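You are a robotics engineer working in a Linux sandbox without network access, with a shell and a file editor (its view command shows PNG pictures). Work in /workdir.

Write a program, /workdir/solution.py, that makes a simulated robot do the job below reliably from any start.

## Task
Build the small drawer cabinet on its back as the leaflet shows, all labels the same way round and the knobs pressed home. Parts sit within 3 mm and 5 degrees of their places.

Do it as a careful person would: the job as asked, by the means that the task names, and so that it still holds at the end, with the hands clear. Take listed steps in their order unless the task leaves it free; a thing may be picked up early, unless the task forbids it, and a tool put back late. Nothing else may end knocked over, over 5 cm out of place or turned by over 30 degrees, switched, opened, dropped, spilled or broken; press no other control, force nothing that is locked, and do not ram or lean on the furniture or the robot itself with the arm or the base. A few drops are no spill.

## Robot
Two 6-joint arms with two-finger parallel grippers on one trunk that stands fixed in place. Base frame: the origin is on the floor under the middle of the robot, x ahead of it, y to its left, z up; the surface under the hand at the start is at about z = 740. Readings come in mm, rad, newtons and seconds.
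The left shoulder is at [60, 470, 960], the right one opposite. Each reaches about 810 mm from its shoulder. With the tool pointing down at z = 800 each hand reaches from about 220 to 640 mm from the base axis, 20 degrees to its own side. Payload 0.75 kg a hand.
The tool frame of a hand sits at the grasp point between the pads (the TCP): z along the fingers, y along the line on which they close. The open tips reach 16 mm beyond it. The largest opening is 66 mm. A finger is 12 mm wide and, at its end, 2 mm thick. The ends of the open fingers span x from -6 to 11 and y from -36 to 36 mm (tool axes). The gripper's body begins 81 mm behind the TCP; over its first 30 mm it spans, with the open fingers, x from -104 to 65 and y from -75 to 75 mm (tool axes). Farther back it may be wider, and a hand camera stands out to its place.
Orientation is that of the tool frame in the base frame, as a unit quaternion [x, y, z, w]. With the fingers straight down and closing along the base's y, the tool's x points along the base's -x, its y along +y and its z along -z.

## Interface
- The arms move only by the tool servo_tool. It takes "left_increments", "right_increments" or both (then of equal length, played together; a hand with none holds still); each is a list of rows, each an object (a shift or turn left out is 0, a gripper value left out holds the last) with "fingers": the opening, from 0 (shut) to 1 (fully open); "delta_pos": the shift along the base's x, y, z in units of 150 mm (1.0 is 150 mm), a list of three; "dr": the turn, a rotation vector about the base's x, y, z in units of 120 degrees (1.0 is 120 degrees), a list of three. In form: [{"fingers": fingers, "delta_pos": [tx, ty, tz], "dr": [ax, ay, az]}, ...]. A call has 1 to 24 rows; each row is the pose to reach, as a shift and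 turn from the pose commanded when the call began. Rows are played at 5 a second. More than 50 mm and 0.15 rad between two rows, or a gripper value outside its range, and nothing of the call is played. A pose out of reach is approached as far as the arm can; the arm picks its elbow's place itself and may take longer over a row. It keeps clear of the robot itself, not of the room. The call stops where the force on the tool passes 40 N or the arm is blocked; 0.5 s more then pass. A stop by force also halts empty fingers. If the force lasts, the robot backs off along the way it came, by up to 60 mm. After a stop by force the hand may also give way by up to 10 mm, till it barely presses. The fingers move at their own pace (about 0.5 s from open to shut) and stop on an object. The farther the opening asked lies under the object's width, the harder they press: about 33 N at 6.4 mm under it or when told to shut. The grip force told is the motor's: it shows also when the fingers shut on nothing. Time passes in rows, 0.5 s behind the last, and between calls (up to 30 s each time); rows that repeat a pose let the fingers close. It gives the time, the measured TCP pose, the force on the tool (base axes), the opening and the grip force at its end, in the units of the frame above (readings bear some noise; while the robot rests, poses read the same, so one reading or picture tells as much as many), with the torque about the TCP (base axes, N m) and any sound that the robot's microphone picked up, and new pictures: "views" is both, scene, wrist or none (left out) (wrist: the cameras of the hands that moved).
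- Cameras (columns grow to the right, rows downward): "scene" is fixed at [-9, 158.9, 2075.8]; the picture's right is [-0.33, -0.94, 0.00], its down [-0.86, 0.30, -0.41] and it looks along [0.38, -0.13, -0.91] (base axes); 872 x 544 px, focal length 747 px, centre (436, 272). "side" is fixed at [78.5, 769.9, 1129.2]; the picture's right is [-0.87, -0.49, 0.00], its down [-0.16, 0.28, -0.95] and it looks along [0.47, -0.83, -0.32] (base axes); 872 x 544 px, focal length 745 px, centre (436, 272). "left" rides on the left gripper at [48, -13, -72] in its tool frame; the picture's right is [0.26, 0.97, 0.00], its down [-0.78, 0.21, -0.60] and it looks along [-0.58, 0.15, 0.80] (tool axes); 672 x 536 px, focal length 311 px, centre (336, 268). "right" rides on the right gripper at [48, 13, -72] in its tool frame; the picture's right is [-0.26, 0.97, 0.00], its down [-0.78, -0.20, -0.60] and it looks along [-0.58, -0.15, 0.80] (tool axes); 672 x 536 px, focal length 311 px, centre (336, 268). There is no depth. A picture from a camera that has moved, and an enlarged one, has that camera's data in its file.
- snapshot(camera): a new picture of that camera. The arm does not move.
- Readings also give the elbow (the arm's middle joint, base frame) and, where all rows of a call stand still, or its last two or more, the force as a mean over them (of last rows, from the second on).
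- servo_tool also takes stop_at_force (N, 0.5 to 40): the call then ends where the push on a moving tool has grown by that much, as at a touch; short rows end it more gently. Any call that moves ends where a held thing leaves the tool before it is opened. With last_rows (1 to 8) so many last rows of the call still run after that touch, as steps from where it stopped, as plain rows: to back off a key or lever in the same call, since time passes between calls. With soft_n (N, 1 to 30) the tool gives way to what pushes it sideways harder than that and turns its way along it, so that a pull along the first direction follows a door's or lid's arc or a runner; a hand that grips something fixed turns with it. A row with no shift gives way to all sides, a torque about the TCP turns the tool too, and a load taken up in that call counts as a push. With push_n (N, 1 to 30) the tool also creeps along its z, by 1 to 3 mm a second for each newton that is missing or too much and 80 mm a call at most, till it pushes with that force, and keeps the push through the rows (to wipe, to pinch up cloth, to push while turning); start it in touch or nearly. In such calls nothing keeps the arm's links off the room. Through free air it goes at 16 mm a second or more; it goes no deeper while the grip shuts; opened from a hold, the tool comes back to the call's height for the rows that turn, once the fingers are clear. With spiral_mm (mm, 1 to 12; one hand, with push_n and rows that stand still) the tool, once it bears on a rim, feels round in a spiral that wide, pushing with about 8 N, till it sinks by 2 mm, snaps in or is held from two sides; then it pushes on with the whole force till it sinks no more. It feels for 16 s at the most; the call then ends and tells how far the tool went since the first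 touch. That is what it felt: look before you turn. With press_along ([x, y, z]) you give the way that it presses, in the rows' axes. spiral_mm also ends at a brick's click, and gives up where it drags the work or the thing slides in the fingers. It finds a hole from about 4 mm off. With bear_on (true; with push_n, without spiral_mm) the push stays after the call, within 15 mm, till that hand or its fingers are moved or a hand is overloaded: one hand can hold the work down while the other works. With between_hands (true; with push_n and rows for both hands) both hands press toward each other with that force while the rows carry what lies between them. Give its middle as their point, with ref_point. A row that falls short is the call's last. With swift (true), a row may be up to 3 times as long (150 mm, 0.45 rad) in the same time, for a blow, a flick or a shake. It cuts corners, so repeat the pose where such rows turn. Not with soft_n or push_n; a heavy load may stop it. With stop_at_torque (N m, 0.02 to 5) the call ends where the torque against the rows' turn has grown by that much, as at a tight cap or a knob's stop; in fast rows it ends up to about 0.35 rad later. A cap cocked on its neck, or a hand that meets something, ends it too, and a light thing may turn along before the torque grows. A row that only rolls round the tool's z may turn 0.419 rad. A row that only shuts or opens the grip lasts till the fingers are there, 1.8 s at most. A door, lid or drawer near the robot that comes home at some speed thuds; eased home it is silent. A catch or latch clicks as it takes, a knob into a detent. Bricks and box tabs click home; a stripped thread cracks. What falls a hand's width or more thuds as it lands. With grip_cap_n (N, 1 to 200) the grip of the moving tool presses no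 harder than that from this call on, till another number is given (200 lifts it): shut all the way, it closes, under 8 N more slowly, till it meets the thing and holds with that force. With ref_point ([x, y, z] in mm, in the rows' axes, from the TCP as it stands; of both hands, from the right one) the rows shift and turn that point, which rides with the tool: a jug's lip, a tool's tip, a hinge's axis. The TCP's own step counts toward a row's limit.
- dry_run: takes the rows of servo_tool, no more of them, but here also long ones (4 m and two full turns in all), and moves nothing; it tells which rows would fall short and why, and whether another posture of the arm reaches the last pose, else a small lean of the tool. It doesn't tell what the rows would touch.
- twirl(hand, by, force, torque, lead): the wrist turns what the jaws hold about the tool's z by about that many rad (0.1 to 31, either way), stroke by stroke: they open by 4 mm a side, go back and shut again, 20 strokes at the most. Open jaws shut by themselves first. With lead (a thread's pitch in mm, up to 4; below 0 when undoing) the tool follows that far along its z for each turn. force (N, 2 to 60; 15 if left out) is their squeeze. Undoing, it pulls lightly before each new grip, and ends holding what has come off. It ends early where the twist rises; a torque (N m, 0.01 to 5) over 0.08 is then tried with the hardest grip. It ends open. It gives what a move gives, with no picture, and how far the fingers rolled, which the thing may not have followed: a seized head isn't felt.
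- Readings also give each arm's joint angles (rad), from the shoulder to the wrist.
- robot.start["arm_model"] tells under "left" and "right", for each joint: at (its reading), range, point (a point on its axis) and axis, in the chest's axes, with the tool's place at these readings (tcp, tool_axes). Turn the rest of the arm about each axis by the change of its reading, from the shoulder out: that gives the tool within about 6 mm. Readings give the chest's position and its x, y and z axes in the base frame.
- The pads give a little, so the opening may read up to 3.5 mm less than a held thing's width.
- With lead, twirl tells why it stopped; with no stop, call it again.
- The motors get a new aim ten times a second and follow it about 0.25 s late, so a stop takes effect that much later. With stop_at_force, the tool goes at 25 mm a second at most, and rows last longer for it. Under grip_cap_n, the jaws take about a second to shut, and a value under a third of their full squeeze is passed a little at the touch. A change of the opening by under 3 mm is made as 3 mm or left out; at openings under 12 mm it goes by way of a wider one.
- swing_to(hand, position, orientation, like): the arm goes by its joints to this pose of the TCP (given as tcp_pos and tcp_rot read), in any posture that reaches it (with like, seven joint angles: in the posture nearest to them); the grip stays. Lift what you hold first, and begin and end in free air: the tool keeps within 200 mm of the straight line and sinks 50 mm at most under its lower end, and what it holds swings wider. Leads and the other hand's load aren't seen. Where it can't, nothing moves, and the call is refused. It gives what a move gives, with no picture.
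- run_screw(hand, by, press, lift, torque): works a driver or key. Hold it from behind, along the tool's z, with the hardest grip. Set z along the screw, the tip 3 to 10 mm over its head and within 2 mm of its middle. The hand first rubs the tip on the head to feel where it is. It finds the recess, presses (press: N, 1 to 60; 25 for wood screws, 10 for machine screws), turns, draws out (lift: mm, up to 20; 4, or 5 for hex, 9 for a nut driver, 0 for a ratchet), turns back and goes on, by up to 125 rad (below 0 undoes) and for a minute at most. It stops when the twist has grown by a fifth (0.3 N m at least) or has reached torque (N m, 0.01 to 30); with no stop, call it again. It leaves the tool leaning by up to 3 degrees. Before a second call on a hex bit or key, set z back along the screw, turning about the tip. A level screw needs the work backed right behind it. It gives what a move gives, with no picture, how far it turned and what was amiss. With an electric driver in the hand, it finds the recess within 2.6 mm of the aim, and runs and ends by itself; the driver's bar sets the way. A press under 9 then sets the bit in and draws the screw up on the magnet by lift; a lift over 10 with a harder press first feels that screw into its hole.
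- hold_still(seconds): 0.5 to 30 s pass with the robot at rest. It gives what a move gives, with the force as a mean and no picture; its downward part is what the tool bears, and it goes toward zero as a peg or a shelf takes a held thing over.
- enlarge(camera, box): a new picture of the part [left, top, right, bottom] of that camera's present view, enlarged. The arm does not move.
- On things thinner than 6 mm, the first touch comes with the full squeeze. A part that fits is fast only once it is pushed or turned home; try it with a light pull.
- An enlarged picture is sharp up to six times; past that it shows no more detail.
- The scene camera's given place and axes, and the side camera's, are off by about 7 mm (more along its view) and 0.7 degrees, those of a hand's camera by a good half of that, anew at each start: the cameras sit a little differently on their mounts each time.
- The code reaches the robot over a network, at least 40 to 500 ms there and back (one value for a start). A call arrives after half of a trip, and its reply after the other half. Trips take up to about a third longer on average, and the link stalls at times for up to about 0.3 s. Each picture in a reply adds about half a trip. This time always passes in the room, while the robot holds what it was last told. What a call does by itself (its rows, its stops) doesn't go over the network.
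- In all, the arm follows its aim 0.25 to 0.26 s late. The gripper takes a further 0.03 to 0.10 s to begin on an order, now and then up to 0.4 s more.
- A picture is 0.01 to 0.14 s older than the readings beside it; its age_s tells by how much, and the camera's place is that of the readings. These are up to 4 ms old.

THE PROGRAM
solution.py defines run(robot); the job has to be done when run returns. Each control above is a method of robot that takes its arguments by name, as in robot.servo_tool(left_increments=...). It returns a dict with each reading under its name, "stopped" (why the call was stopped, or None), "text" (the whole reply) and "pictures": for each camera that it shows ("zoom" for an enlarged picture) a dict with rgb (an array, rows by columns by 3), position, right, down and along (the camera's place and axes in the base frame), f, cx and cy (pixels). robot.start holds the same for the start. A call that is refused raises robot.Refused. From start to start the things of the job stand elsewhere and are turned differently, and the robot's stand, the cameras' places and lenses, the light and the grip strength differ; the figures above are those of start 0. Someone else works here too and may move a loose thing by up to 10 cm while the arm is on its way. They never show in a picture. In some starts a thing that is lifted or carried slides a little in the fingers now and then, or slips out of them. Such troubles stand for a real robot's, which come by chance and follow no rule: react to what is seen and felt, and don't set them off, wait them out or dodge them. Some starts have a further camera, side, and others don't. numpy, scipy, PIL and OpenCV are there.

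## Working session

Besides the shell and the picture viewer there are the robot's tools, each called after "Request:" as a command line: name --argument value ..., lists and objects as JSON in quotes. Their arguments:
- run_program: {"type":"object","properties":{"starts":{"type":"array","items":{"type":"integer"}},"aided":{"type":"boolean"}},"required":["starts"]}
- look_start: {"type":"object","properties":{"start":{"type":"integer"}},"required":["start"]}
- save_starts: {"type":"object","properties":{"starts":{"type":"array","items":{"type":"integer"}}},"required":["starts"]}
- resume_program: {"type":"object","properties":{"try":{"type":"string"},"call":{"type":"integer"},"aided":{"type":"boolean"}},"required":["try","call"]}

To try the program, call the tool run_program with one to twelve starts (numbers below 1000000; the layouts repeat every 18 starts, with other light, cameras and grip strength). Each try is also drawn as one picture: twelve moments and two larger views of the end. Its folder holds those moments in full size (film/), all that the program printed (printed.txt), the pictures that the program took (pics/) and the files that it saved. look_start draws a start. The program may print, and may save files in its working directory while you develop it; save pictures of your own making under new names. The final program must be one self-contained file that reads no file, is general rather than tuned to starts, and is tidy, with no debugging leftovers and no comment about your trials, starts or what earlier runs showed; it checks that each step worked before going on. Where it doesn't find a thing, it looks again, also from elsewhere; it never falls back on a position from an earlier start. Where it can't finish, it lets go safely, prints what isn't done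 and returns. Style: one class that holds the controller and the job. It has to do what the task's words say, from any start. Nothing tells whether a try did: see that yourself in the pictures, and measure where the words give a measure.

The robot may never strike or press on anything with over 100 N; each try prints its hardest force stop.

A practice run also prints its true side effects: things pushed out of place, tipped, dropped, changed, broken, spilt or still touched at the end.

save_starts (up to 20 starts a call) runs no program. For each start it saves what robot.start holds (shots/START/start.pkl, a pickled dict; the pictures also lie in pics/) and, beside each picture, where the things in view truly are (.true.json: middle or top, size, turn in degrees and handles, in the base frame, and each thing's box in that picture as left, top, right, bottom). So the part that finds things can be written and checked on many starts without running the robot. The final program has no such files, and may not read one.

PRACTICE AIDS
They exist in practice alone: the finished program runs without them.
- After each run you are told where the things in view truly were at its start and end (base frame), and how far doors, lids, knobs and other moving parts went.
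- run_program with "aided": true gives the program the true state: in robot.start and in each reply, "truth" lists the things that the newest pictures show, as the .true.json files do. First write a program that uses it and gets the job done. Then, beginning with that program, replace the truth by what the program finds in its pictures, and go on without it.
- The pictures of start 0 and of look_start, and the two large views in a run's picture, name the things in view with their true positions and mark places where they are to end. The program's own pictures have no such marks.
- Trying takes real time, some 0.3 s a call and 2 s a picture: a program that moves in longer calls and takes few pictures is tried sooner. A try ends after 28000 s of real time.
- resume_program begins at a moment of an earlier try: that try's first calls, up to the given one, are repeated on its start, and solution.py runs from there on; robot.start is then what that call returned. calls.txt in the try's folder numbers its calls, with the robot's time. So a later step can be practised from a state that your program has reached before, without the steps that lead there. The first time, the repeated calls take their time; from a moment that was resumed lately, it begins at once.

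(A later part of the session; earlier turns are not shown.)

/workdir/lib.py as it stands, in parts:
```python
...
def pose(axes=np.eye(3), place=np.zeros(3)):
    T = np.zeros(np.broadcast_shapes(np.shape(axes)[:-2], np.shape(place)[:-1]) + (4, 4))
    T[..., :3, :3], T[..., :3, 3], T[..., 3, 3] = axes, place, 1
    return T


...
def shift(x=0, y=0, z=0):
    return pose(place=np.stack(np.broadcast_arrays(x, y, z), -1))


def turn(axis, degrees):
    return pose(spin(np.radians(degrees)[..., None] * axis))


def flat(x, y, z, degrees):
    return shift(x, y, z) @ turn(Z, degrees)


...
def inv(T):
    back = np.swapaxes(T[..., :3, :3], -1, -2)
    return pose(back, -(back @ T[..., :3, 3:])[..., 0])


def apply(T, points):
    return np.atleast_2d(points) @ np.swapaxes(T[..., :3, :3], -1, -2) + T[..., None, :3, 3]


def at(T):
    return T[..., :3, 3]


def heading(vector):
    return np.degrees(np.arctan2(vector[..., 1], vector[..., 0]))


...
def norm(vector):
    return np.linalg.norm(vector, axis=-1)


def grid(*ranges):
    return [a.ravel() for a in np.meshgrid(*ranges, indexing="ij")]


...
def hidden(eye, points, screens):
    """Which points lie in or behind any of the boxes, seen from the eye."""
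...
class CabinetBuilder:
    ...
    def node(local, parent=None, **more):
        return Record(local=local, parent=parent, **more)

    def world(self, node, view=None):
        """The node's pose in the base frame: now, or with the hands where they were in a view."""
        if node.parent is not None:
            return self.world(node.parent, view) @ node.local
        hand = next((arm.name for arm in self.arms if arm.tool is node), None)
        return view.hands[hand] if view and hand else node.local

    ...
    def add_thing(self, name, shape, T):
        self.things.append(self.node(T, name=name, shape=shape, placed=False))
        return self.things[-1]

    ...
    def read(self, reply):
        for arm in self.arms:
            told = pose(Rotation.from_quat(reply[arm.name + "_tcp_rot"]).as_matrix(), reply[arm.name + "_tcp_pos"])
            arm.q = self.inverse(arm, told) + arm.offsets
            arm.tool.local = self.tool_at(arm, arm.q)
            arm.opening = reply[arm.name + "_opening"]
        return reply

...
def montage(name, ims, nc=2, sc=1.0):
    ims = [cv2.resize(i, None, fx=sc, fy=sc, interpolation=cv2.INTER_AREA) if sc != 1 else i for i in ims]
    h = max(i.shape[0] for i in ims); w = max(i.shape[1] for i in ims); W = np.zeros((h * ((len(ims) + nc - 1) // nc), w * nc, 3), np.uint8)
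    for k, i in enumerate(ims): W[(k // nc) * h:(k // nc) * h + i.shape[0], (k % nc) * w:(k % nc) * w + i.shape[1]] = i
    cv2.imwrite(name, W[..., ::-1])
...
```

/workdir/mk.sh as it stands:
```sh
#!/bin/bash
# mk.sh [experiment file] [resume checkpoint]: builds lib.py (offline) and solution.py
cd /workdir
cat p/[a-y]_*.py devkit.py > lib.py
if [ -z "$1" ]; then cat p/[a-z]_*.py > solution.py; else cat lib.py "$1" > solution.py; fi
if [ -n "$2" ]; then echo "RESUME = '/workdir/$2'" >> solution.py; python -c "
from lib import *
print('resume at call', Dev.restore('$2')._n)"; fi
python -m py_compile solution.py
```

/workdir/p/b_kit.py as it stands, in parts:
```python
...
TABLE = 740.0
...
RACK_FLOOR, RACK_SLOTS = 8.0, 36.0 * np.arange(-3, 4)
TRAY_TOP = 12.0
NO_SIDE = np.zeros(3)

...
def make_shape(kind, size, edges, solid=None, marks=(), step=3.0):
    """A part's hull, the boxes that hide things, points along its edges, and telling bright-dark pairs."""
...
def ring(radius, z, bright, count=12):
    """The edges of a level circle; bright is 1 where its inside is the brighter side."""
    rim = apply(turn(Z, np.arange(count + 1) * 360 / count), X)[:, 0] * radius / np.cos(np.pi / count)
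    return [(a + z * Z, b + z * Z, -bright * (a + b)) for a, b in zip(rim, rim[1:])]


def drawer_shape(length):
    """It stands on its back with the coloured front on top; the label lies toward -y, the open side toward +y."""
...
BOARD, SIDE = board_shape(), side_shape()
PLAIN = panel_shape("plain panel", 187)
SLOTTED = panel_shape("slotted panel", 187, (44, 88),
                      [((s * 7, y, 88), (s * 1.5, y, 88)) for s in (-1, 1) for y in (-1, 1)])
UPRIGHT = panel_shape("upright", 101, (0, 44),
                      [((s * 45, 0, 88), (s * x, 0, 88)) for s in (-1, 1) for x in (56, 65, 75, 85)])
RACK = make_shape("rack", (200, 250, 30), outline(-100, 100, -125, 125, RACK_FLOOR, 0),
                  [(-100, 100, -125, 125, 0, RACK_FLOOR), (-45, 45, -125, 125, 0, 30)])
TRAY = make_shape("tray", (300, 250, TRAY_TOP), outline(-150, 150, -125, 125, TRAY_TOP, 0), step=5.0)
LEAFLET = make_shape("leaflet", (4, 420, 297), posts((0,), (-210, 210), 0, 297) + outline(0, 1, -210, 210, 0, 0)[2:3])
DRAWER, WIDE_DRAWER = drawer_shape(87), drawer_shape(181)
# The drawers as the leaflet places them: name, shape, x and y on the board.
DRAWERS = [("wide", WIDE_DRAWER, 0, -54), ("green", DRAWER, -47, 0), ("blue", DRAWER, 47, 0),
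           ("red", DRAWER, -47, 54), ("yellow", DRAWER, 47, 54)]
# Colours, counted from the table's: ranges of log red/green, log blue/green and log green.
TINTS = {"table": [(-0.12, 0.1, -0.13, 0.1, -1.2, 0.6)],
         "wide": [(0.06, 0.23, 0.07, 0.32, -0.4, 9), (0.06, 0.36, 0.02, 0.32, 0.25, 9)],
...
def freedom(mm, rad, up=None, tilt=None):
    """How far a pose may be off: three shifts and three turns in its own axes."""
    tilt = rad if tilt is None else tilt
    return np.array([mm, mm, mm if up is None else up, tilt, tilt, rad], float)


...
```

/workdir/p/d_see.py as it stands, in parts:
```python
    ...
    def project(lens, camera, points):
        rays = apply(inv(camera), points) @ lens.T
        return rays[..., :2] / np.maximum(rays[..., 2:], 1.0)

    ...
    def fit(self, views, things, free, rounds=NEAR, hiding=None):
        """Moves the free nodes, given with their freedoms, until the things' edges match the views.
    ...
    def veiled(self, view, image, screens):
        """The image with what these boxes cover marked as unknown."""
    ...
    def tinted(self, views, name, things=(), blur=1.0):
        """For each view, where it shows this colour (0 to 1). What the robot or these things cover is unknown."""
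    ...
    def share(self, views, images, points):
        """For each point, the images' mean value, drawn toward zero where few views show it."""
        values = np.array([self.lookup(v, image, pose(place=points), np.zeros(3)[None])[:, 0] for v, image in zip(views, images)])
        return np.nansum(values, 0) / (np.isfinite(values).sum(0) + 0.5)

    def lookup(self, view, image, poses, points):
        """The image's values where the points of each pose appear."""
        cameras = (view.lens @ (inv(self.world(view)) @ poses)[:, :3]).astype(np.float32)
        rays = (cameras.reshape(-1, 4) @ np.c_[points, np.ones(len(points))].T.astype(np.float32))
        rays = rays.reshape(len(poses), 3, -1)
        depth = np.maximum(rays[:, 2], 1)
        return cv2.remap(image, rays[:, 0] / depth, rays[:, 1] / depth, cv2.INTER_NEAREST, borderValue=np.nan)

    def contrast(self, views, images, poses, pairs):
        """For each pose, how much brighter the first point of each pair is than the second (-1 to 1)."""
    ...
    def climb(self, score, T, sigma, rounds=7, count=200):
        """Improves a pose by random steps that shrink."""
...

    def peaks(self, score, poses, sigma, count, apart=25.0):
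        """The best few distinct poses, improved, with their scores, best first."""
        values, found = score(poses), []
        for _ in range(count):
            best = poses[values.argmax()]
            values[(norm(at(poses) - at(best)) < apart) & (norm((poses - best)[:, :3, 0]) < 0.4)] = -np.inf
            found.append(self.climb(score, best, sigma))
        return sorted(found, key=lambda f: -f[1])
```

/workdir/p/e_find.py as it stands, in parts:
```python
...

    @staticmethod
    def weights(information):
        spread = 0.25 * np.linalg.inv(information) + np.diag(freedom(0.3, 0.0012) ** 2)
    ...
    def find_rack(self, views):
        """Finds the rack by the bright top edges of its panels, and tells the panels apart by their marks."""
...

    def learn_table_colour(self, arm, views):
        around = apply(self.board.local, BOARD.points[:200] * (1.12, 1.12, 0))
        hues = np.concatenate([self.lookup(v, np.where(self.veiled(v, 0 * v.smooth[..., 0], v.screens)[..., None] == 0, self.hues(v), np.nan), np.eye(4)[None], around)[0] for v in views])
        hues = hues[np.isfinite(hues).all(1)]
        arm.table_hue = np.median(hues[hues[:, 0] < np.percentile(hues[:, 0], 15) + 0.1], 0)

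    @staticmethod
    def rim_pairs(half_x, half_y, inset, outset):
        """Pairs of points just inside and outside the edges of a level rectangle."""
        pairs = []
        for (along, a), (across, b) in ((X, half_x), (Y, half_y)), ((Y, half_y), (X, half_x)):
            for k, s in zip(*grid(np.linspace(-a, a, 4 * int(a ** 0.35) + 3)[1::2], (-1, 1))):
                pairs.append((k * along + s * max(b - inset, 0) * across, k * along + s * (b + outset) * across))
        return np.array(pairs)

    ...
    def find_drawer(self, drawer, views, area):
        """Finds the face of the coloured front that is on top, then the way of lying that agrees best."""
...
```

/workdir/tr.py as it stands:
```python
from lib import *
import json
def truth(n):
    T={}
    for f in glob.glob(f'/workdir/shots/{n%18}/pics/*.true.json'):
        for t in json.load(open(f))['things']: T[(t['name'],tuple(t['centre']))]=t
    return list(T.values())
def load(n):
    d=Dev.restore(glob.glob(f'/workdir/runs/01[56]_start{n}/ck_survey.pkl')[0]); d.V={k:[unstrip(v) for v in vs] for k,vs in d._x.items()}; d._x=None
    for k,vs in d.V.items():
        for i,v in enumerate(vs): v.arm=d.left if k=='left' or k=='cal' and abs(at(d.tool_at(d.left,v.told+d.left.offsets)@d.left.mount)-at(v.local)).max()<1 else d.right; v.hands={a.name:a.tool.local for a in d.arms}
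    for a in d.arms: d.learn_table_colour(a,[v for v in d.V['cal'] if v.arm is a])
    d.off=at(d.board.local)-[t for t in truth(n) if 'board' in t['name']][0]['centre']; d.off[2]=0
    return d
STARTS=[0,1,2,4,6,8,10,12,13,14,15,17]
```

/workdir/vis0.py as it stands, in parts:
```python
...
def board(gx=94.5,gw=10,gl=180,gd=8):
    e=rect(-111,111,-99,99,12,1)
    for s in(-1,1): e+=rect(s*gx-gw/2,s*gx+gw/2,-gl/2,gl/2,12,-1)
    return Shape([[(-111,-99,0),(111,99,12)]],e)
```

View /workdir/start0/pics/000_scene.png

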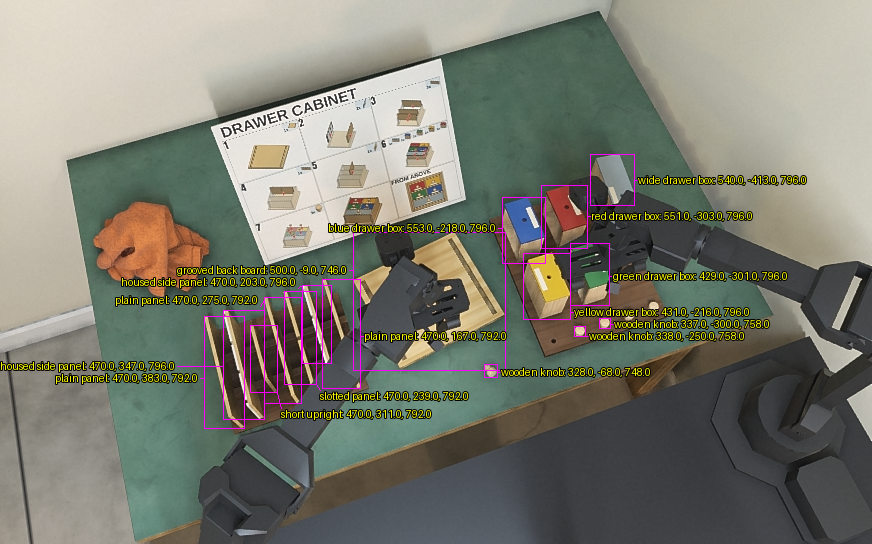

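```bash
cd /workdir && ./mk.sh x/e13.py && cat > t/leaf.py <<'E'
import sys; sys.path.insert(0,'/workdir')
from tr import *
ims=[]
for n in range(18):
    st=pickle.load(open(f'/workdir/shots/{n}/start.pkl','rb')); p=st['pictures']['scene']
    T=[t for t in truth(n) if 'leaf' in t['name'] or 'sheet' in t['name']]
    if n==0: print([t['name'] for t in truth(n)], T)
    rgb=np.asarray(p['rgb']); ims.append(cv2.resize(rgb[40:300,230:600],None,fx=.9,fy=.9))
montage('v/leaf.png',ims,5)
E
python t/leaf.py
cat > t/kn0.py <<'E'
import sys; sys.path.insert(0,'/workdir')
from tr import *
ims=[]
for n in (0,2,4,8,15):
    d=load(n)
    K=[t for t in truth(n) if 'knob' in t['name']]
    K=sorted(K,key=lambda t:-t['tilt'])[:2]
    for t in K:
        c=np.array(t['centre'])+d.off; got=[]
        for v in d.V['right']+d.V['cal']:
            px=d.project(v.lens,v.local,c)[0]; dist=norm(at(v.local)-c)
            if (px>30).all() and (px<[640,505]).all() and not hidden(at(v.local),c[None],v.screens)[0] and apply(inv(v.local),c)[0,2]>50:
                x,y=px.astype(int); got.append((dist,cv2.resize(v.rgb[y-28:y+28,x-28:x+28],None,fx=3,fy=3,interpolation=cv2.INTER_CUBIC)))
        got=[g[1] for g in sorted(got,key=lambda g:g[0])[:3]]; ims+=got+[np.zeros((168,168,3),np.uint8)]*(3-len(got))
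        print(n,t['centre'],t['tilt'],t['yaw'],len(got))
montage('v/kn.png',ims,6)
E
python t/kn0.py
```

```text
['grooved back board', 'housed side panel', 'housed side panel', 'slotted panel', 'short upright', 'plain panel', 'plain panel', 'plain panel', 'red drawer box', 'yellow drawer box', 'green drawer box', 'blue drawer box', 'wide drawer box', 'wooden knob', 'wooden knob', 'wooden knob'] []
0 [328.0, -68.0, 748.0] 73 19.0 3
0 [338.0, -250.0, 758.0] 0 89.0 3
2 [302.0, -236.0, 752.0] 114 161.0 3
2 [332.0, -295.0, 758.0] 0 90.0 3
4 [301.0, -187.0, 748.0] 74 -171.0 3
4 [335.0, -240.0, 758.0] 0 88.0 3
8 [295.0, -173.0, 749.0] 90 167.0 3
8 [611.0, -135.0, 748.0] 73 9.0 3
15 [301.0, -303.0, 753.0] 114 175.0 3
15 [332.0, -195.0, 758.0] 0 90.0 3
```

View /workdir/v/leaf.png

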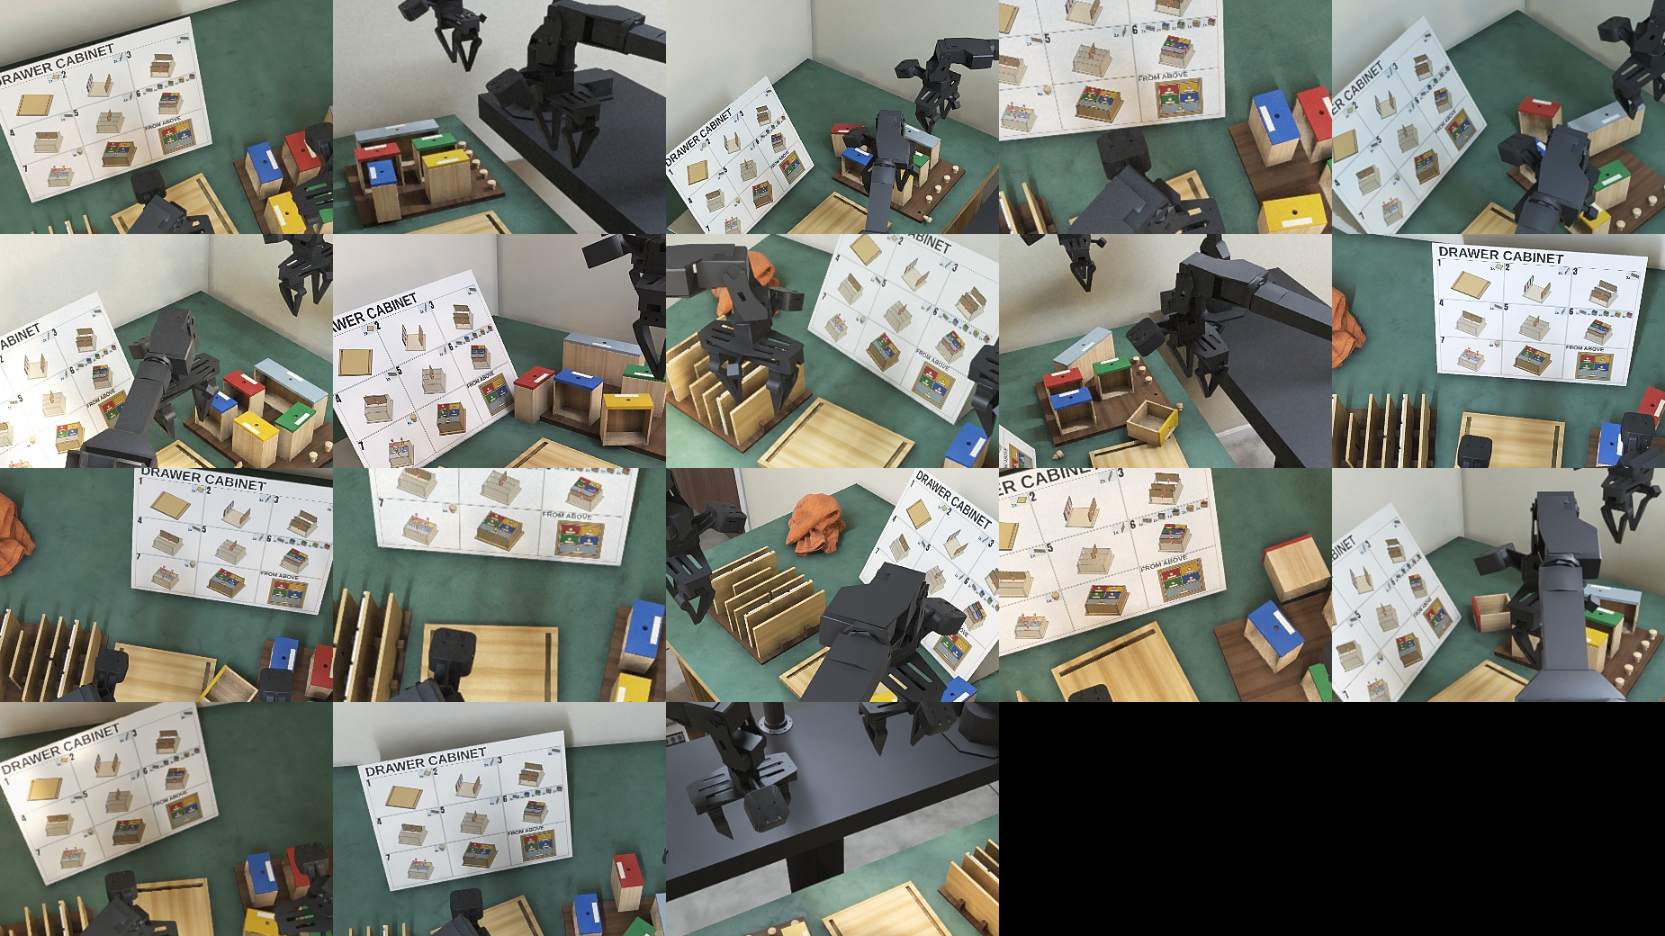

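View /workdir/v/kn.png

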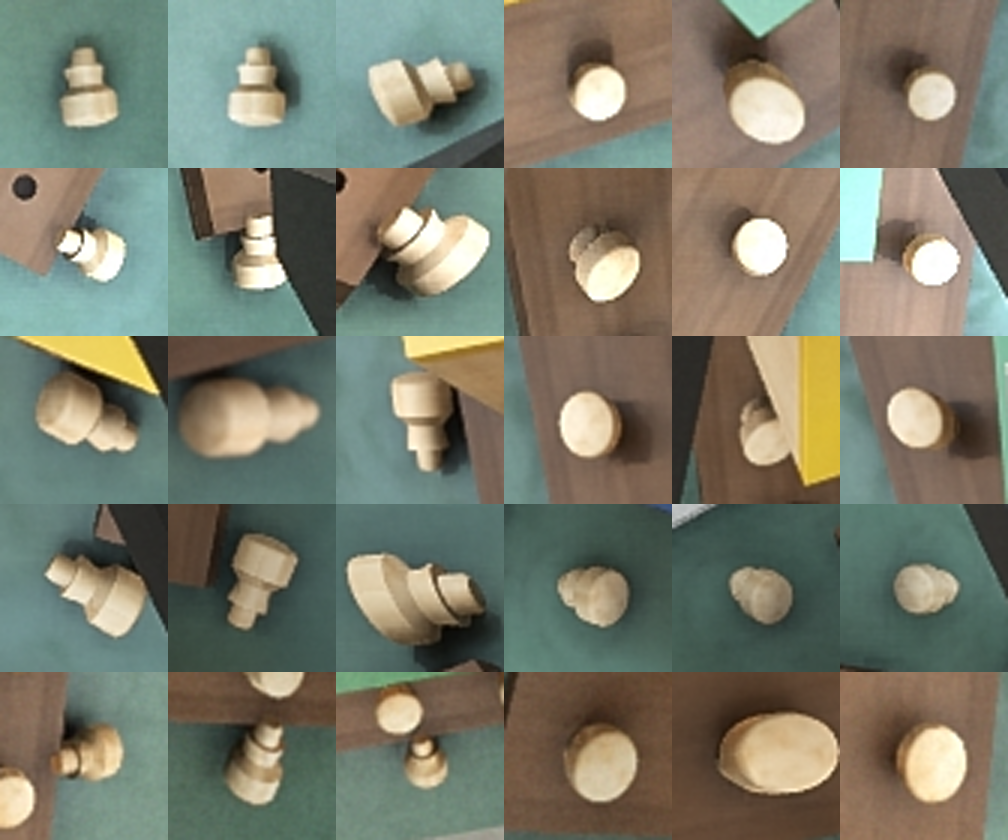

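```bash
cd /workdir && python - <<'E'
import re
s=open('p/b_kit.py').read()
s=s.replace('''DRAWER, WIDE_DRAWER = drawer_shape(87), drawer_shape(181)
''','''DRAWER, WIDE_DRAWER = drawer_shape(87), drawer_shape(181)
# A knob from its peg's tip upward, in round slices: bottom, top, radius.
KNOB_SLICES = np.array([(0, 6, 3.7), (6, 7.3, 6.2), (7.3, 13, 5.1), (13, 15.5, 7.2), (15.5, 22.3, 9), (22.3, 24, 8)])
KNOB = make_shape("knob", (18, 18, 24), ring(8, 24, 1), [(-6, 6, -6, 6, 6, 24)])
KNOB_LYING = shift(z=7.7) @ turn(Y, 73) @ shift(z=-12)
''')
open('p/b_kit.py','w').write(s)
s=open('p/e_find.py').read()
a=s.index('    def learn_table_colour'); b=s.index('    @staticmethod\n    def rim_pairs')
s=s[:a]+'''    def learn_table_colour(self, arm, views):
        """Round the board, the table is the least red of what the camera sees."""
        around = apply(self.board.local, BOARD.points[:200] * (1.12, 1.12, 0))
        hues = np.concatenate([self.lookup(view, self.hues(view), np.eye(4)[None], around)[0]
                               [~hidden(at(view.local), around, view.screens)] for view in views])
        hues = hues[np.isfinite(hues).all(1) & hues.any(1)]
        arm.table_hue = np.median(hues[hues[:, 0] < np.percentile(hues[:, 0], 15) + 0.1], 0)

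'''+s[b:]
s+='''
    def find_tray(self, views):
        images = self.tinted(views, "tray", self.things, 2.0)
        pairs = self.rim_pairs(150, 125, 8, 10) + TRAY_TOP * Z
        x, y, angle = grid(range(360, 620, 10), range(-440, -200, 10), range(-15, 16, 5))
        (T, _), = self.peaks(lambda poses: self.contrast(views, images, poses, pairs), flat(x, y, TABLE, angle),
                             freedom(6, 0.03, 0.01, 1e-5), 1)
        tray = self.node(T, shape=TRAY)
        self.fit(views, [tray], [(tray, freedom(5, 0.02, 0.5, 0.001))])
        return tray

    def find_leaflet(self, views):
        images = self.tinted(views, "paper", self.things, 2.0)
        pairs = [((0, y, 8), (0, y, -10)) for y in range(-200, 201, 25)]
        pairs += [((0, s * 202, z), (0, s * 222, z)) for z in range(10, 200, 20) for s in (-1, 1)]
        pairs = apply(turn(Y, 30), np.reshape(pairs, (-1, 3)))
        x, y, angle = grid(range(520, 800, 8), range(-160, 200, 10), range(-24, 25, 4))
        (T, _), = self.peaks(lambda poses: self.contrast(views, images, poses, pairs.reshape(-1, 2, 3)),
                             flat(x, y, TABLE, angle), freedom(6, 0.03, 0.01, 1e-5), 1)
        leaflet = self.node(T @ turn(Y, 30), shape=LEAFLET)
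        self.fit(views, [leaflet], [(leaflet, freedom(4, 0.01))])
        return leaflet

    def find_table_edge(self, views):
        """The x of the table's front edge."""
        xs, ys = np.arange(130.0, 400, 4), np.arange(-300.0, 300, 20)
        images = self.tinted(views, "table", self.things)
        shares = self.share(views, images, np.transpose(grid(xs, ys, TABLE))).reshape(len(xs), -1).mean(1)
        return xs[np.convolve(shares, np.repeat([1, -1], 5), "valid").argmax() + 5] - 2

    def paleness(self, views, things):
        """Images in which bare wood stands out from both the table and the tray."""
        images = []
        for view in views:
            hues = self.hues(view) - view.arm.table_hue
            covers = [self.world(t, view) @ t.shape.hull for t in things]
            images.append(self.veiled(view, hues[..., 2] + 2 * np.minimum(hues[..., 0], 0.3),
                                      np.concatenate([view.screens] + covers)))
        return images

    def knob_likeness(self, views, images, centre):
        """A function that tells for poses near this place how well a knob's outline agrees with the nearest views."""
        across, patches = np.transpose(grid(np.arange(-21, 22, 1.4), np.arange(-21, 22, 1.4))), []
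        across = across[norm(across) < 21]
        for view, image in zip(views, images):
            eye = at(self.world(view))
            points = centre + across @ np.linalg.svd((centre - eye)[None])[2][1:]
            values = self.lookup(view, image, np.eye(4)[None], points)[0]
            shown = np.isfinite(values)
            if shown[norm(across) < 10].mean() > 0.9 and shown.mean() > 0.6:
                values = values[shown] - values[shown].mean()
                patches.append((norm(centre - eye), eye, points[shown] - eye, values / norm(values)))
        patches = sorted(patches, key=lambda p: p[0])[:3]
        low, high, radius = KNOB_SLICES.T.astype(np.float32)[..., None, None]

        def likeness(poses):
            total, back = np.zeros(len(poses)), inv(poses)
            for _, eye, rays, values in patches:
                (x, y, z), (a, b, c) = (np.moveaxis(p, -1, 0).astype(np.float32) for p in (
                    apply(back, eye), rays @ poses[:, :3, :3]))
                level = a * a + b * b + 1e-3
                nearest = z - c * (x * a + y * b) / level
                beyond = np.maximum(np.maximum(low - nearest, nearest - high), 0)
                away = np.sqrt((x * b - y * a) ** 2 / level + beyond ** 2 * (level / (c * c + 1e-3)))
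                mask = np.clip((radius - away).max(0) / 1.4 + 0.5, 0, 1)
                total += mask @ values / (norm(mask - mask.mean(1, keepdims=True)) + 1e-6)
            return total / (len(patches) + 0.1)
        return likeness

    def fit_knob(self, views, images, place):
        """The knob near this place that agrees best, standing in the tray or lying: (pose, likeness)."""
        likeness = self.knob_likeness(views, images, place)
        standing = self.climb(likeness, shift(*place[:2], TABLE + TRAY_TOP - 6), freedom(3, 1e-5, 0.5), 6, 50)
        lying = flat(*place[:2], TABLE, np.arange(0, 360, 20)) @ KNOB_LYING
        lying = self.climb(lambda poses: likeness(poses @ shift(z=-12)), lying[likeness(lying).argmax()] @ shift(z=12),
                           freedom(3, 1e-5, 3, 0.25), 9, 80)
        lying = lying[0] @ shift(z=-12), lying[1] - 0.02
        return standing if standing[1] > lying[1] or lying[0][2, 2] > 0.8 else lying

    def find_knobs(self, views, area, count):
        """Poses of loose knobs with their likeness, best first."""
        images = self.paleness(views, [t for t in self.things if t.shape is not TRAY and t.shape is not KNOB])
        x, y, z = grid(np.arange(area[0], area[1], 4.0), np.arange(area[2], area[3], 4.0), TABLE + np.array([10, 27]))
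        ways = apply(turn(Z, np.arange(0, 360, 45)), X)[:, 0]
        places, votes, shown = np.c_[x, y, z], 0, 0
        for view, image in zip(views, images):
            values = np.vstack([self.lookup(view, image, pose(place=some), np.vstack([3 * ways[::2], 21 * ways]))
                                for some in np.array_split(places, len(places) // 30000 + 1)])
            rise = values[:, :4].min(1) - np.sort(np.nan_to_num(values[:, 4:], nan=0), 1)[:, -3]
            votes, shown = votes + np.clip(np.nan_to_num(rise), 0, 0.6), shown + np.isfinite(rise)
        votes, found = votes / (shown + 0.7), []
        while len(found) < count + 3 and votes.max() > 0.15:
            place = places[votes.argmax()]
            found.append(self.fit_knob(views, images, place))
            votes[norm(places[:, :2] - place[:2]) < 28] = 0
        return sorted(found, key=lambda f: -f[1])
'''
open('p/e_find.py','w').write(s)
E
./mk.sh x/e13.py; cat > t/all1.py <<'E'
import sys; sys.path.insert(0,'/workdir')
from tr import *
for n in (map(int,sys.argv[1:]) if len(sys.argv)>1 else STARTS):
    d=load(n); V=d.V['right']; A=d.V['cal']+V+d.V['left']; t0=time.time()
    if not d.find_rack(d.V['left']): print('no rack')
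    leaf=d.find_leaflet(A); d.add_thing('leaflet',LEAFLET,leaf.local)
    for name,shape,_,_ in sorted(DRAWERS,key=lambda r:['blue','red','green','yellow','wide'].index(r[0])):
        t=d.node(np.eye(4),shape=shape,colour=name,name=name)
        b=d.find_drawer(t,V,(280,780,-560,0))
        if b is not None: t.local=b.local; d.things.append(t)
    tray=d.find_tray(A); d.add_thing('tray',TRAY,tray.local)
    print(n,'leaf',at(leaf.local).round(),round(heading(leaf.local[:3,1])-90),round(np.degrees(np.arccos(leaf.local[2,2]))),round(leaf.match,2),leaf.shown,'tray',(at(tray.local)-d.off).round(),round(heading(tray.local[:3,0])),round(tray.match,2),tray.shown,'edge',round(d.find_table_edge(A)-d.off[0]),round(time.time()-t0),flush=True)
    pickle.dump([(t.name,t.shape.kind,t.local) for t in d.things],open(f'/workdir/t/things{n}.pkl','wb'))
E
(python t/all1.py 0 1 2 4 6 8 > t/o1.txt 2>&1 &) ; python t/all1.py 10 12 13 14 15 17; sleep 10; cat t/o1.txt
```

```text
10 leaf [ 745. -145.  742.] 0 30 0.85 701 tray [ 505. -357.  740.] -3 0.83 1114 edge 301 37
12 leaf [735. -21. 743.] -10 30 0.96 948 tray [ 518. -352.  740.] 0 0.85 1604 edge 299 37
13 leaf [682. -15. 740.] -3 30 0.94 384 tray [ 457. -295.  740.] -1 0.94 1392 edge 252 35
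14 leaf [703. -89. 742.] 14 29 0.98 650 tray [ 468. -350.  740.] 3 0.96 1601 edge 250 37
15 leaf [691.  42. 741.] 14 30 0.98 572 tray [ 461. -295.  740.] 0 0.91 1235 edge 250 38
17 leaf [706. -47. 742.] 6 29 0.91 759 tray [ 465. -297.  739.] -5 0.93 1635 edge 250 38
0 leaf [674.  58. 742.] 1 30 0.94 683 tray [ 465. -302.  740.] -1 0.98 1631 edge 252 38
1 leaf [ 629. -135.  743.] -1 29 0.94 571 tray [ 410. -399.  740.] -4 0.97 1225 edge 202 34
2 leaf [676. -22. 741.] 3 29 0.99 693 tray [ 462. -345.  740.] 0 0.95 1436 edge 250 35
4 leaf [701. -42. 746.] 16 30 0.94 705 tray [ 463. -295.  740.] -2 0.95 1123 edge 252 37
6 leaf [691. -12. 741.] -5 29 0.87 783 tray [ 462. -295.  740.] 0 0.94 1198 edge 253 36
8 leaf [685.  33. 740.] -8 30 0.94 666 tray [ 462. -295.  740.] 0 0.96 1186 edge 252 37
```

```bash
cd /workdir && cat >> tr.py <<'E'
def load2(n):
    d=load(n); d.things=d.things[:1]
    K={'rack':RACK,'side':SIDE,'plain panel':PLAIN,'slotted panel':SLOTTED,'upright':UPRIGHT,'leaflet':LEAFLET,'tray':TRAY,'drawer':DRAWER}
    for name,kind,T in pickle.load(open(f'/workdir/t/things{n}.pkl','rb'))[1:]: d.add_thing(name,WIDE_DRAWER if name=='wide' else K[kind],T)
    return d
E
cat > t/kn1.py <<'E'
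import sys; sys.path.insert(0,'/workdir')
from tr import *
for n in (map(int,sys.argv[1:]) if len(sys.argv)>1 else STARTS):
    d=load2(n); V=d.V['right']+[v for v in d.V['cal'] if v.arm is d.right]; t0=time.time()
    K=[t for t in truth(n) if 'knob' in t['name']]; out=[]
    for T,s in d.find_knobs(V,(240,720,-560,60),5):
        c=apply(T,12*Z)[0]-d.off; t=min(K,key=lambda t:norm(c-t['centre'])); e=c-t['centre']
        tilt=np.degrees(np.arccos(T[2,2]))
        out.append(f"{s:.2f}:"+(f"e{e[0]:.0f},{e[1]:.0f},{e[2]:.0f} T{tilt:.0f}/{t['tilt']}" +(f" h{heading(T[:3,2]):.0f}/{t['yaw']:.0f}" if tilt>5 else '') if norm(e)<15 else f"X{c[0]:.0f},{c[1]:.0f} T{tilt:.0f}"))
    print(n,len(K),f'{time.time()-t0:.0f}s',' | '.join(out),flush=True)
E
(python t/kn1.py 0 1 2 4 6 8 > t/o1.txt 2>&1 &) ; python t/kn1.py 10 12 13 14 15 17; sleep 4; cat t/o1.txt
```

```text
10 3 3s 0.80:e-4,1,1 T0/0 | 0.76:X370,-453 T0 | 0.76:e-6,0,-1 T0/0 | 0.72:e-6,-0,-0 T0/0 | 0.72:X373,-402 T0 | 0.51:X576,-166 T54 | 0.00:X465,-189 T0 | 0.00:X477,-161 T0
12 3 3s 0.80:X389,-403 T0 | 0.80:X389,-454 T0 | 0.79:e-1,1,2 T0/0 | 0.77:e-2,1,0 T0/0 | 0.75:e-1,1,-0 T0/0 | 0.00:X479,-218 T0 | 0.00:X487,-190 T0 | 0.00:X467,-246 T0
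13 3 3s 0.77:X326,-394 T0 | 0.76:e-4,1,1 T0/0 | 0.75:e-5,2,2 T0/0 | 0.74:e-3,2,1 T0/0 | 0.69:X326,-344 T0 | 0.47:X244,-545 T0 | 0.09:X695,-560 T0 | 0.00:X240,-515 T0
14 3 2s 0.77:X342,-456 T0 | 0.72:e-1,-2,0 T0/0 | 0.71:e-1,-2,1 T0/0 | 0.70:X338,-407 T0 | 0.70:X343,-463 T0 | 0.63:e-1,-3,2 T0/0 | 0.60:X612,-403 T84 | 0.42:X402,-313 T43
15 3 2s 0.81:e-0,-1,2 T0/0 | 0.77:X332,-395 T0 | 0.76:X332,-346 T0 | 0.70:e-0,-0,2 T0/0 | 0.68:e-5,-1,1 T45/114 h13/175 | 0.00:X242,-532 T0 | 0.00:X250,-560 T0 | 0.00:X266,-516 T0
17 3 2s 0.91:e-1,-0,1 T0/0 | 0.89:e-1,-1,-1 T0/0 | 0.87:X333,-337 T0 | 0.85:e-2,0,1 T0/0 | 0.84:X328,-387 T0 | 0.41:X242,-176 T45
0 3 3s 0.75:X335,-350 T0 | 0.74:e-1,0,1 T0/0 | 0.73:e-1,0,1 T0/0 | 0.72:X334,-400 T0 | 0.70:X335,-447 T53 | 0.64:e-6,2,2 T52/73 h-23/19 | 0.49:X247,-552 T0 | 0.00:X436,-413 T0
1 3 3s 0.74:e1,-2,2 T0/0 | 0.69:e0,-1,2 T0/0 | 0.65:e-0,-2,1 T0/0 | 0.64:X274,-490 T0 | 0.54:X277,-440 T0 | 0.52:X440,-371 T51 | 0.48:X318,-275 T88 | 0.00:X326,-512 T0
2 3 2s 0.77:e-2,-2,6 T0/114 | 0.76:e1,-2,1 T0/0 | 0.70:X332,-448 T0 | 0.65:e-1,1,5 T47/0 h-58/90 | 0.63:X333,-397 T0 | 0.59:X597,-392 T0 | 0.00:X254,-349 T0 | 0.00:X386,-393 T0
4 3 2s 0.78:e1,5,4 T127/74 h-96/-171 | 0.76:X330,-391 T0 | 0.73:e-0,-0,-0 T0/0 | 0.73:X332,-341 T0 | 0.71:e1,-0,2 T0/0 | 0.67:X460,-232 T58 | 0.54:X604,-274 T62 | 0.33:X335,-211 T73
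6 3 2s 0.77:e0,-1,2 T0/0 | 0.74:X614,-153 T0 | 0.71:X333,-397 T0 | 0.71:e1,-1,2 T0/0 | 0.70:e0,-1,2 T0/0 | 0.67:X333,-342 T64 | 0.00:X661,-218 T0 | 0.00:X657,-170 T0
8 3 2s 0.86:e-6,-1,4 T122/73 h15/9 | 0.82:X334,-346 T0 | 0.81:e1,-1,1 T0/0 | 0.80:e-0,-1,2 T77/90 h-105/167 | 0.76:X333,-397 T0 | 0.38:X726,-183 T0 | 0.00:X248,-330 T0 | 0.00:X248,-294 T0
```

```bash
cd /workdir && python - <<'E'
s=open('p/e_find.py').read()
a=s.index('    def paleness')
s=s[:a]+'''    def paleness(self, view):
        """An image in which bare wood stands out from the table and the tray; other things are unknown."""
        hues = self.hues(view) - view.arm.table_hue
        covers = [self.world(t, view) @ t.shape.hull for t in self.things if t.shape.kind not in ("tray", "knob")]
        return self.veiled(view, hues[..., 2] + 2 * np.minimum(hues[..., 0], 0.3), np.concatenate([view.screens] + covers))

    def knob_likeness(self, view, image, centre):
        """A function that tells for poses near this place how well a knob's outline agrees with the image, or None."""
        across, eye = np.transpose(grid(np.arange(-21, 22, 1.2), np.arange(-21, 22, 1.2))), at(view.local)
        across = across[norm(across) < 21]
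        points = centre + across @ np.linalg.svd((centre - eye)[None])[2][1:]
        values = self.lookup(view, image, np.eye(4)[None], points)[0]
        shown = np.isfinite(values)
        if shown[norm(across) < 10].mean() < 0.8 or shown.mean() < 0.5:
            return None
        rays, values = points[shown] - eye, values[shown] - values[shown].mean()
        low, high, radius = KNOB_SLICES.T.astype(np.float32)[..., None, None]

        def likeness(poses):
            x, y, z = np.moveaxis(apply(inv(poses), eye), -1, 0).astype(np.float32)
            a, b, c = np.moveaxis(rays @ poses[:, :3, :3], -1, 0).astype(np.float32)
            level = a * a + b * b + 1e-3
            nearest = z - c * (x * a + y * b) / level
            beyond = np.maximum(np.maximum(low - nearest, nearest - high), 0)
            away = np.sqrt((x * b - y * a) ** 2 / level + beyond ** 2 * (level / (c * c + 1e-3)))
            mask = np.clip((radius - away)[int(poses[0, 2, 2] > 0.99):].max(0) / 1.2 + 0.5, 0, 1)
            return mask @ values / (norm(mask - mask.mean(1, keepdims=True)) * norm(values) + 1e-6)
        return likeness

    def fit_knob(self, views, images, place, standing):
        """The pose and likeness of a knob near this place, from the view that shows it best from above."""
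        rest = shift(z=TRAY_TOP - 6) if standing else KNOB_LYING
        centre = np.r_[place[:2], TABLE + apply(rest, 16 * Z)[0, 2]]
        ways = np.array([at(view.local) - centre for view in views])
        for k in np.argsort(norm(ways) ** 4 / ways[:, 2] ** 3):
            likeness = self.knob_likeness(views[k], images[k], centre)
            if likeness:
                x, y, angle = grid(range(-6, 7, 3), range(-6, 7, 3), [0] if standing else range(0, 360, 30))
                (T, score), *_ = self.peaks(lambda poses: likeness(poses @ rest), flat(place[0] + x, place[1] + y, TABLE, angle),
                                            freedom(2, 0 if standing else 0.2, 0, 0), 1 if standing else 2, count=40)
                return T @ rest, score
        return np.eye(4), 0.0

    def find_knobs(self, views, area):
        """Poses of loose knobs with their likeness, best first: standing in the tray's holes, or lying."""
        images = [self.paleness(view) for view in views]
        found = [self.fit_knob(views, images, hole, True) for hole in apply(self.tray.local, TRAY_HOLES)]
        found = [(T, score) for T, score in found if score > 0.6]
        places = np.transpose(grid(np.arange(area[0], area[1], 4.0), np.arange(area[2], area[3], 4.0), TABLE + 12))
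        ways, votes, shown = apply(turn(Z, np.arange(0, 360, 45)), X)[:, 0], 0, 0
        for view, image in zip(views, images):
            values = np.vstack([self.lookup(view, image, pose(place=some), np.vstack([3 * ways[::2], 21 * ways]))
                                for some in np.array_split(places, len(places) // 30000 + 1)])
            rise = values[:, :4].min(1) - np.sort(np.nan_to_num(values[:, 4:], nan=0), 1)[:, -3]
            votes, shown = votes + np.clip(np.nan_to_num(rise), 0, 0.6), shown + np.isfinite(rise)
        votes = votes / (shown + 0.7)
        for T, _ in found:
            votes[norm(places[:, :2] - at(T)[:2]) < 22] = 0
        while len(found) < 10 and votes.max() > 0.15:
            place = places[votes.argmax()]
            found.append(self.fit_knob(views, images, place, False))
            votes[norm(places[:, :2] - place[:2]) < 28] = 0
        return sorted(found, key=lambda f: -f[1])
'''
open('p/e_find.py','w').write(s)
s=open('p/d_see.py').read()
s=s.replace('''    def peaks(self, score, poses, sigma, count, apart=25.0):''','''    def peaks(self, score, poses, sigma, wanted, **options):''').replace('''        for _ in range(count):
            best = poses[values.argmax()]
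            values[(norm(at(poses) - at(best)) < apart)''','''        for _ in range(wanted):
            best = poses[values.argmax()]
            values[(norm(at(poses) - at(best)) < 25)''').replace("found.append(self.climb(score, best, sigma))","found.append(self.climb(score, best, sigma, **options))")
open('p/d_see.py','w').write(s)
s=open('p/b_kit.py').read()
s=s.replace("TRAY_TOP = 12.0\n","TRAY_TOP, TRAY_HOLES = 12.0, np.array([(-128, y, 12.0) for y in range(-100, 101, 50)])\n")
open('p/b_kit.py','w').write(s)
E
./mk.sh x/e13.py; sed -i 's/d.find_knobs(V,(240,720,-560,60),5)/d.find_knobs(V,(260,720,-540,60))/; s/K=\[t for t in truth/d.tray=d.things[-1]; K=[t for t in truth/' t/kn1.py
(python t/kn1.py 0 1 2 4 6 8 > t/o1.txt 2>&1 &) ; python t/kn1.py 10 12 13 14 15 17; sleep 3; cat t/o1.txt
```

```text
10 3 2s 0.83:e-4,1,0 T0/0 | 0.81:X471,-185 T73 | 0.77:X374,-402 T0 | 0.77:X371,-452 T0 | 0.75:e-5,1,0 T0/0 | 0.74:e-5,0,0 T0/0 | 0.52:X370,-359 T73 | 0.52:X550,-215 T73 | 0.47:X368,-412 T73 | 0.00:X-3,7 T0
12 3 2s 0.89:e-2,1,0 T0/0 | 0.89:e-1,1,0 T0/0 | 0.85:e-1,1,0 T0/0 | 0.81:X389,-453 T0 | 0.79:X389,-403 T0 | 0.74:X476,-229 T73 | 0.66:X482,-211 T73 | 0.56:X292,9 T73 | 0.56:X288,-437 T73 | 0.28:X397,-284 T73
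13 3 2s 0.91:e-4,1,0 T0/0 | 0.90:e-4,0,0 T0/0 | 0.84:e-5,-1,0 T0/0 | 0.80:X324,-344 T0 | 0.79:X324,-395 T0 | 0.71:X395,-412 T73 | 0.67:X602,-184 T73 | 0.67:X320,-416 T73 | 0.53:X383,-342 T73 | 0.00:X0,5 T0
14 3 2s 0.90:X339,-474 T73 | 0.76:e-1,-3,0 T0/0 | 0.75:X341,-457 T0 | 0.73:X339,-406 T0 | 0.69:e-3,-2,0 T0/0 | 0.69:e-2,-1,0 T0/0 | 0.53:X358,-238 T73 | 0.47:X328,-365 T73 | 0.34:X327,-338 T73 | 0.32:X332,-419 T73
15 3 2s 0.86:X330,-420 T73 | 0.84:e-1,0,0 T0/0 | 0.83:X332,-395 T0 | 0.81:X331,-344 T0 | 0.79:e-2,3,0 T0/0 | 0.75:e-3,3,-5 T73/114 h-165/175 | 0.57:X326,-336 T73 | 0.56:X320,-183 T73 | 0.50:X397,-409 T73 | 0.48:X325,-388 T73
17 3 2s 0.96:X328,-387 T0 | 0.95:X333,-337 T0 | 0.94:e-1,-1,0 T0/0 | 0.92:e-2,0,0 T0/0 | 0.81:e-3,0,0 T0/0
0 3 2s 0.84:e-0,1,-0 T73/73 h-161/19 | 0.83:X335,-400 T0 | 0.82:X335,-349 T0 | 0.80:e-2,-0,0 T0/0 | 0.79:e-1,1,0 T0/0 | 0.71:X339,-446 T73 | 0.53:X377,-248 T73 | 0.47:X404,-411 T73 | 0.44:X328,-395 T73 | 0.00:X-0,-1 T0
1 3 2s 0.72:e-2,-2,0 T0/0 | 0.72:X274,-490 T0 | 0.72:e-1,-1,0 T0/0 | 0.70:X330,-513 T73 | 0.70:e-2,-3,0 T0/0 | 0.69:X276,-439 T0 | 0.52:X312,-277 T73 | 0.51:X445,-371 T73 | 0.48:X303,-504 T73 | 0.30:X271,-380 T73
2 3 2s 0.90:e1,-1,0 T0/0 | 0.90:e-1,-2,-4 T73/114 h-172/161 | 0.84:e1,-2,0 T0/0 | 0.83:X334,-397 T0 | 0.70:e2,-11,-10 T73/0 h89/90 | 0.68:e0,-10,-10 T73/0 h82/90 | 0.66:X332,-448 T0 | 0.66:X603,-392 T73 | 0.58:X377,-386 T73 | 0.00:X2,-1 T0
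4 3 2s 0.86:e0,-1,-0 T73/74 h79/-171 | 0.84:X332,-342 T0 | 0.82:e0,-1,0 T0/0 | 0.82:e1,-1,0 T0/0 | 0.74:X330,-390 T0 | 0.66:X460,-232 T73 | 0.61:X607,-277 T73 | 0.50:X326,-406 T73 | 0.38:X401,-404 T73 | 0.38:X330,-208 T73
6 3 2s 0.94:X658,-148 T73 | 0.84:X333,-347 T0 | 0.81:e1,-1,0 T0/0 | 0.81:X333,-397 T0 | 0.79:e-0,-0,0 T0/0 | 0.78:X619,-157 T73 | 0.76:e-1,1,0 T0/0 | 0.34:X710,-269 T73 | 0.00:X5,-2 T0 | 0.00:X5,-2 T0
8 3 2s 0.91:e0,-1,-1 T73/90 h-96/167 | 0.90:X333,-346 T0 | 0.88:X334,-396 T0 | 0.88:e1,-1,0 T0/0 | 0.84:X701,-178 T73 | 0.78:e-3,4,-0 T73/73 h-58/9 | 0.74:X606,-183 T73 | 0.73:X580,-356 T73 | 0.63:X605,-362 T73 | 0.43:X358,-413 T73
```

```bash
cd /workdir && python - <<'E'
s=open('p/e_find.py').read()
a=s.index('    def fit_knob'); b=s.index('    def find_knobs')
s=s[:a]+'''    def fit_knob(self, views, images, place, standing):
        """A knob's pose near this place, from the view that shows it best from above, and its likeness in up to three."""
        rest = shift(z=TRAY_TOP - 6) if standing else KNOB_LYING
        centre = np.r_[place[:2], TABLE + apply(rest, 16 * Z)[0, 2]]
        ways, fits = np.array([at(view.local) - centre for view in views]), []
        x, y, angle = grid(range(-6, 7, 3), range(-6, 7, 3), [0] if standing else range(0, 360, 30))
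        for k in np.argsort(norm(ways) ** 4 / ways[:, 2] ** 3):
            likeness = len(fits) < 3 and self.knob_likeness(views[k], images[k], centre)
            if likeness:
                guesses = fits[0][0] @ shift(x, y)[angle == 0] if fits else flat(place[0] + x, place[1] + y, TABLE, angle)
                fits.append(self.peaks(lambda poses: likeness(poses @ rest), guesses,
                                       freedom(2, 0 if standing else 0.2, 0, 0), 1 if standing or fits else 2, count=40)[0])
        if not fits:
            return np.eye(4), 0.0
        return fits[0][0] @ rest, sum(score for _, score in fits) / (len(fits) + 0.1 * (len(views) > len(fits) == 1))

'''+s[b:]
s=s.replace('''        if shown[norm(across) < 10].mean() < 0.8 or shown.mean() < 0.5:
            return None
''','''        if shown[norm(across) < 12].mean() < 0.9 or shown.mean() < 0.65:
            return None
''').replace("* norm(values) + 1e-6)","* np.hypot(norm(values), 2.5) + 1e-6)")
open('p/e_find.py','w').write(s)
E
./mk.sh x/e13.py; sed -i 's/T{tilt:.0f}\/{t\[.tilt.\]}" +(f" h{heading(T\[:3,2\]):.0f}\/{t\[.yaw.\]:.0f}" if tilt>5 else ..)/T{tilt:.0f}"/' t/kn1.py
(python t/kn1.py 0 1 2 4 6 8 > t/o1.txt 2>&1 &) ; python t/kn1.py 10 12 13 14 15 17 | cut -c1-170; sleep 3; cat t/o1.txt | cut -c1-170
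```

```text
10 3 2s 0.80:e-4,1,0 T0 | 0.78:e-5,1,0 T0 | 0.75:X371,-452 T0 | 0.74:e-5,0,0 T0 | 0.74:X374,-402 T0 | 0.67:X370,-361 T73 | 0.59:X367,-414 T73 | 0.50:X550,-215 T73 | 0.00:
12 3 2s 0.81:e-2,1,0 T0 | 0.80:X389,-453 T0 | 0.80:X389,-403 T0 | 0.78:e-1,1,0 T0 | 0.78:e-1,2,0 T0 | 0.59:X482,-211 T73 | 0.48:X293,12 T73 | 0.32:X287,-422 T73 | 0.22:X3
13 3 2s 0.81:e-4,1,0 T0 | 0.79:e-4,0,0 T0 | 0.70:e-5,-1,0 T0 | 0.68:X324,-395 T0 | 0.67:X324,-344 T0 | 0.65:X602,-184 T73 | 0.56:X321,-417 T73 | 0.41:X383,-343 T73 | 0.00
14 3 2s 0.75:X339,-406 T0 | 0.74:X341,-457 T0 | 0.74:X339,-474 T73 | 0.73:e-1,-2,0 T0 | 0.73:e-3,-2,0 T0 | 0.71:e-2,-1,0 T0 | 0.66:X329,-363 T73 | 0.62:X331,-419 T73 | 0.
15 3 2s 0.81:e-1,0,0 T0 | 0.80:X331,-344 T0 | 0.72:e-2,3,0 T0 | 0.72:e-3,3,-5 T73 | 0.66:X332,-395 T0 | 0.64:X326,-334 T73 | 0.62:X330,-420 T73 | 0.61:X320,-183 T73 | 0.3
17 3 2s 0.92:e-1,-1,0 T0 | 0.89:X333,-337 T0 | 0.88:e-3,0,0 T0 | 0.87:e-2,0,0 T0 | 0.87:X328,-387 T0
0 3 2s 0.84:e-0,1,-0 T73 | 0.76:e-2,-1,0 T0 | 0.76:X335,-400 T0 | 0.75:X335,-349 T0 | 0.75:e-1,1,0 T0 | 0.63:X338,-447 T73 | 0.42:X403,-414 T73 | 0.36:X328,-393 T73 | 0.0
1 3 2s 0.75:e-1,-1,0 T0 | 0.65:e-2,-3,0 T0 | 0.65:e-1,-2,0 T0 | 0.61:X269,-432 T73 | 0.56:X265,-485 T73 | 0.54:X445,-371 T73 | 0.49:X312,-277 T73 | 0.38:X303,-503 T73 | 0
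2 3 2s 0.80:e-1,-2,-4 T73 | 0.79:e1,-1,0 T0 | 0.71:e1,-2,0 T0 | 0.69:X334,-397 T0 | 0.69:X332,-448 T0 | 0.67:e1,-8,-10 T73 | 0.62:X334,-357 T73 | 0.00:X2,-1 T0 | 0.00:X2,
4 3 3s 0.85:e-0,-1,-0 T73 | 0.77:X330,-390 T0 | 0.77:X332,-342 T0 | 0.76:e0,-1,0 T0 | 0.73:e1,-1,0 T0 | 0.71:X326,-406 T73 | 0.65:X459,-232 T73 | 0.62:X607,-277 T73 | 0.3
6 3 2s 0.78:e-1,1,0 T0 | 0.75:X619,-157 T73 | 0.74:e1,-1,0 T0 | 0.74:X333,-347 T0 | 0.74:e-0,-0,0 T0 | 0.73:X333,-397 T0 | 0.27:X711,-268 T73 | 0.00:X5,-2 T0 | 0.00:X5,-2
8 3 2s 0.83:e1,-1,-1 T73 | 0.83:e1,-1,0 T0 | 0.80:X333,-346 T0 | 0.80:e-3,4,-0 T73 | 0.79:X334,-396 T0 | 0.67:X606,-183 T73 | 0.61:X580,-355 T73 | 0.60:X605,-362 T73 | 0.
```

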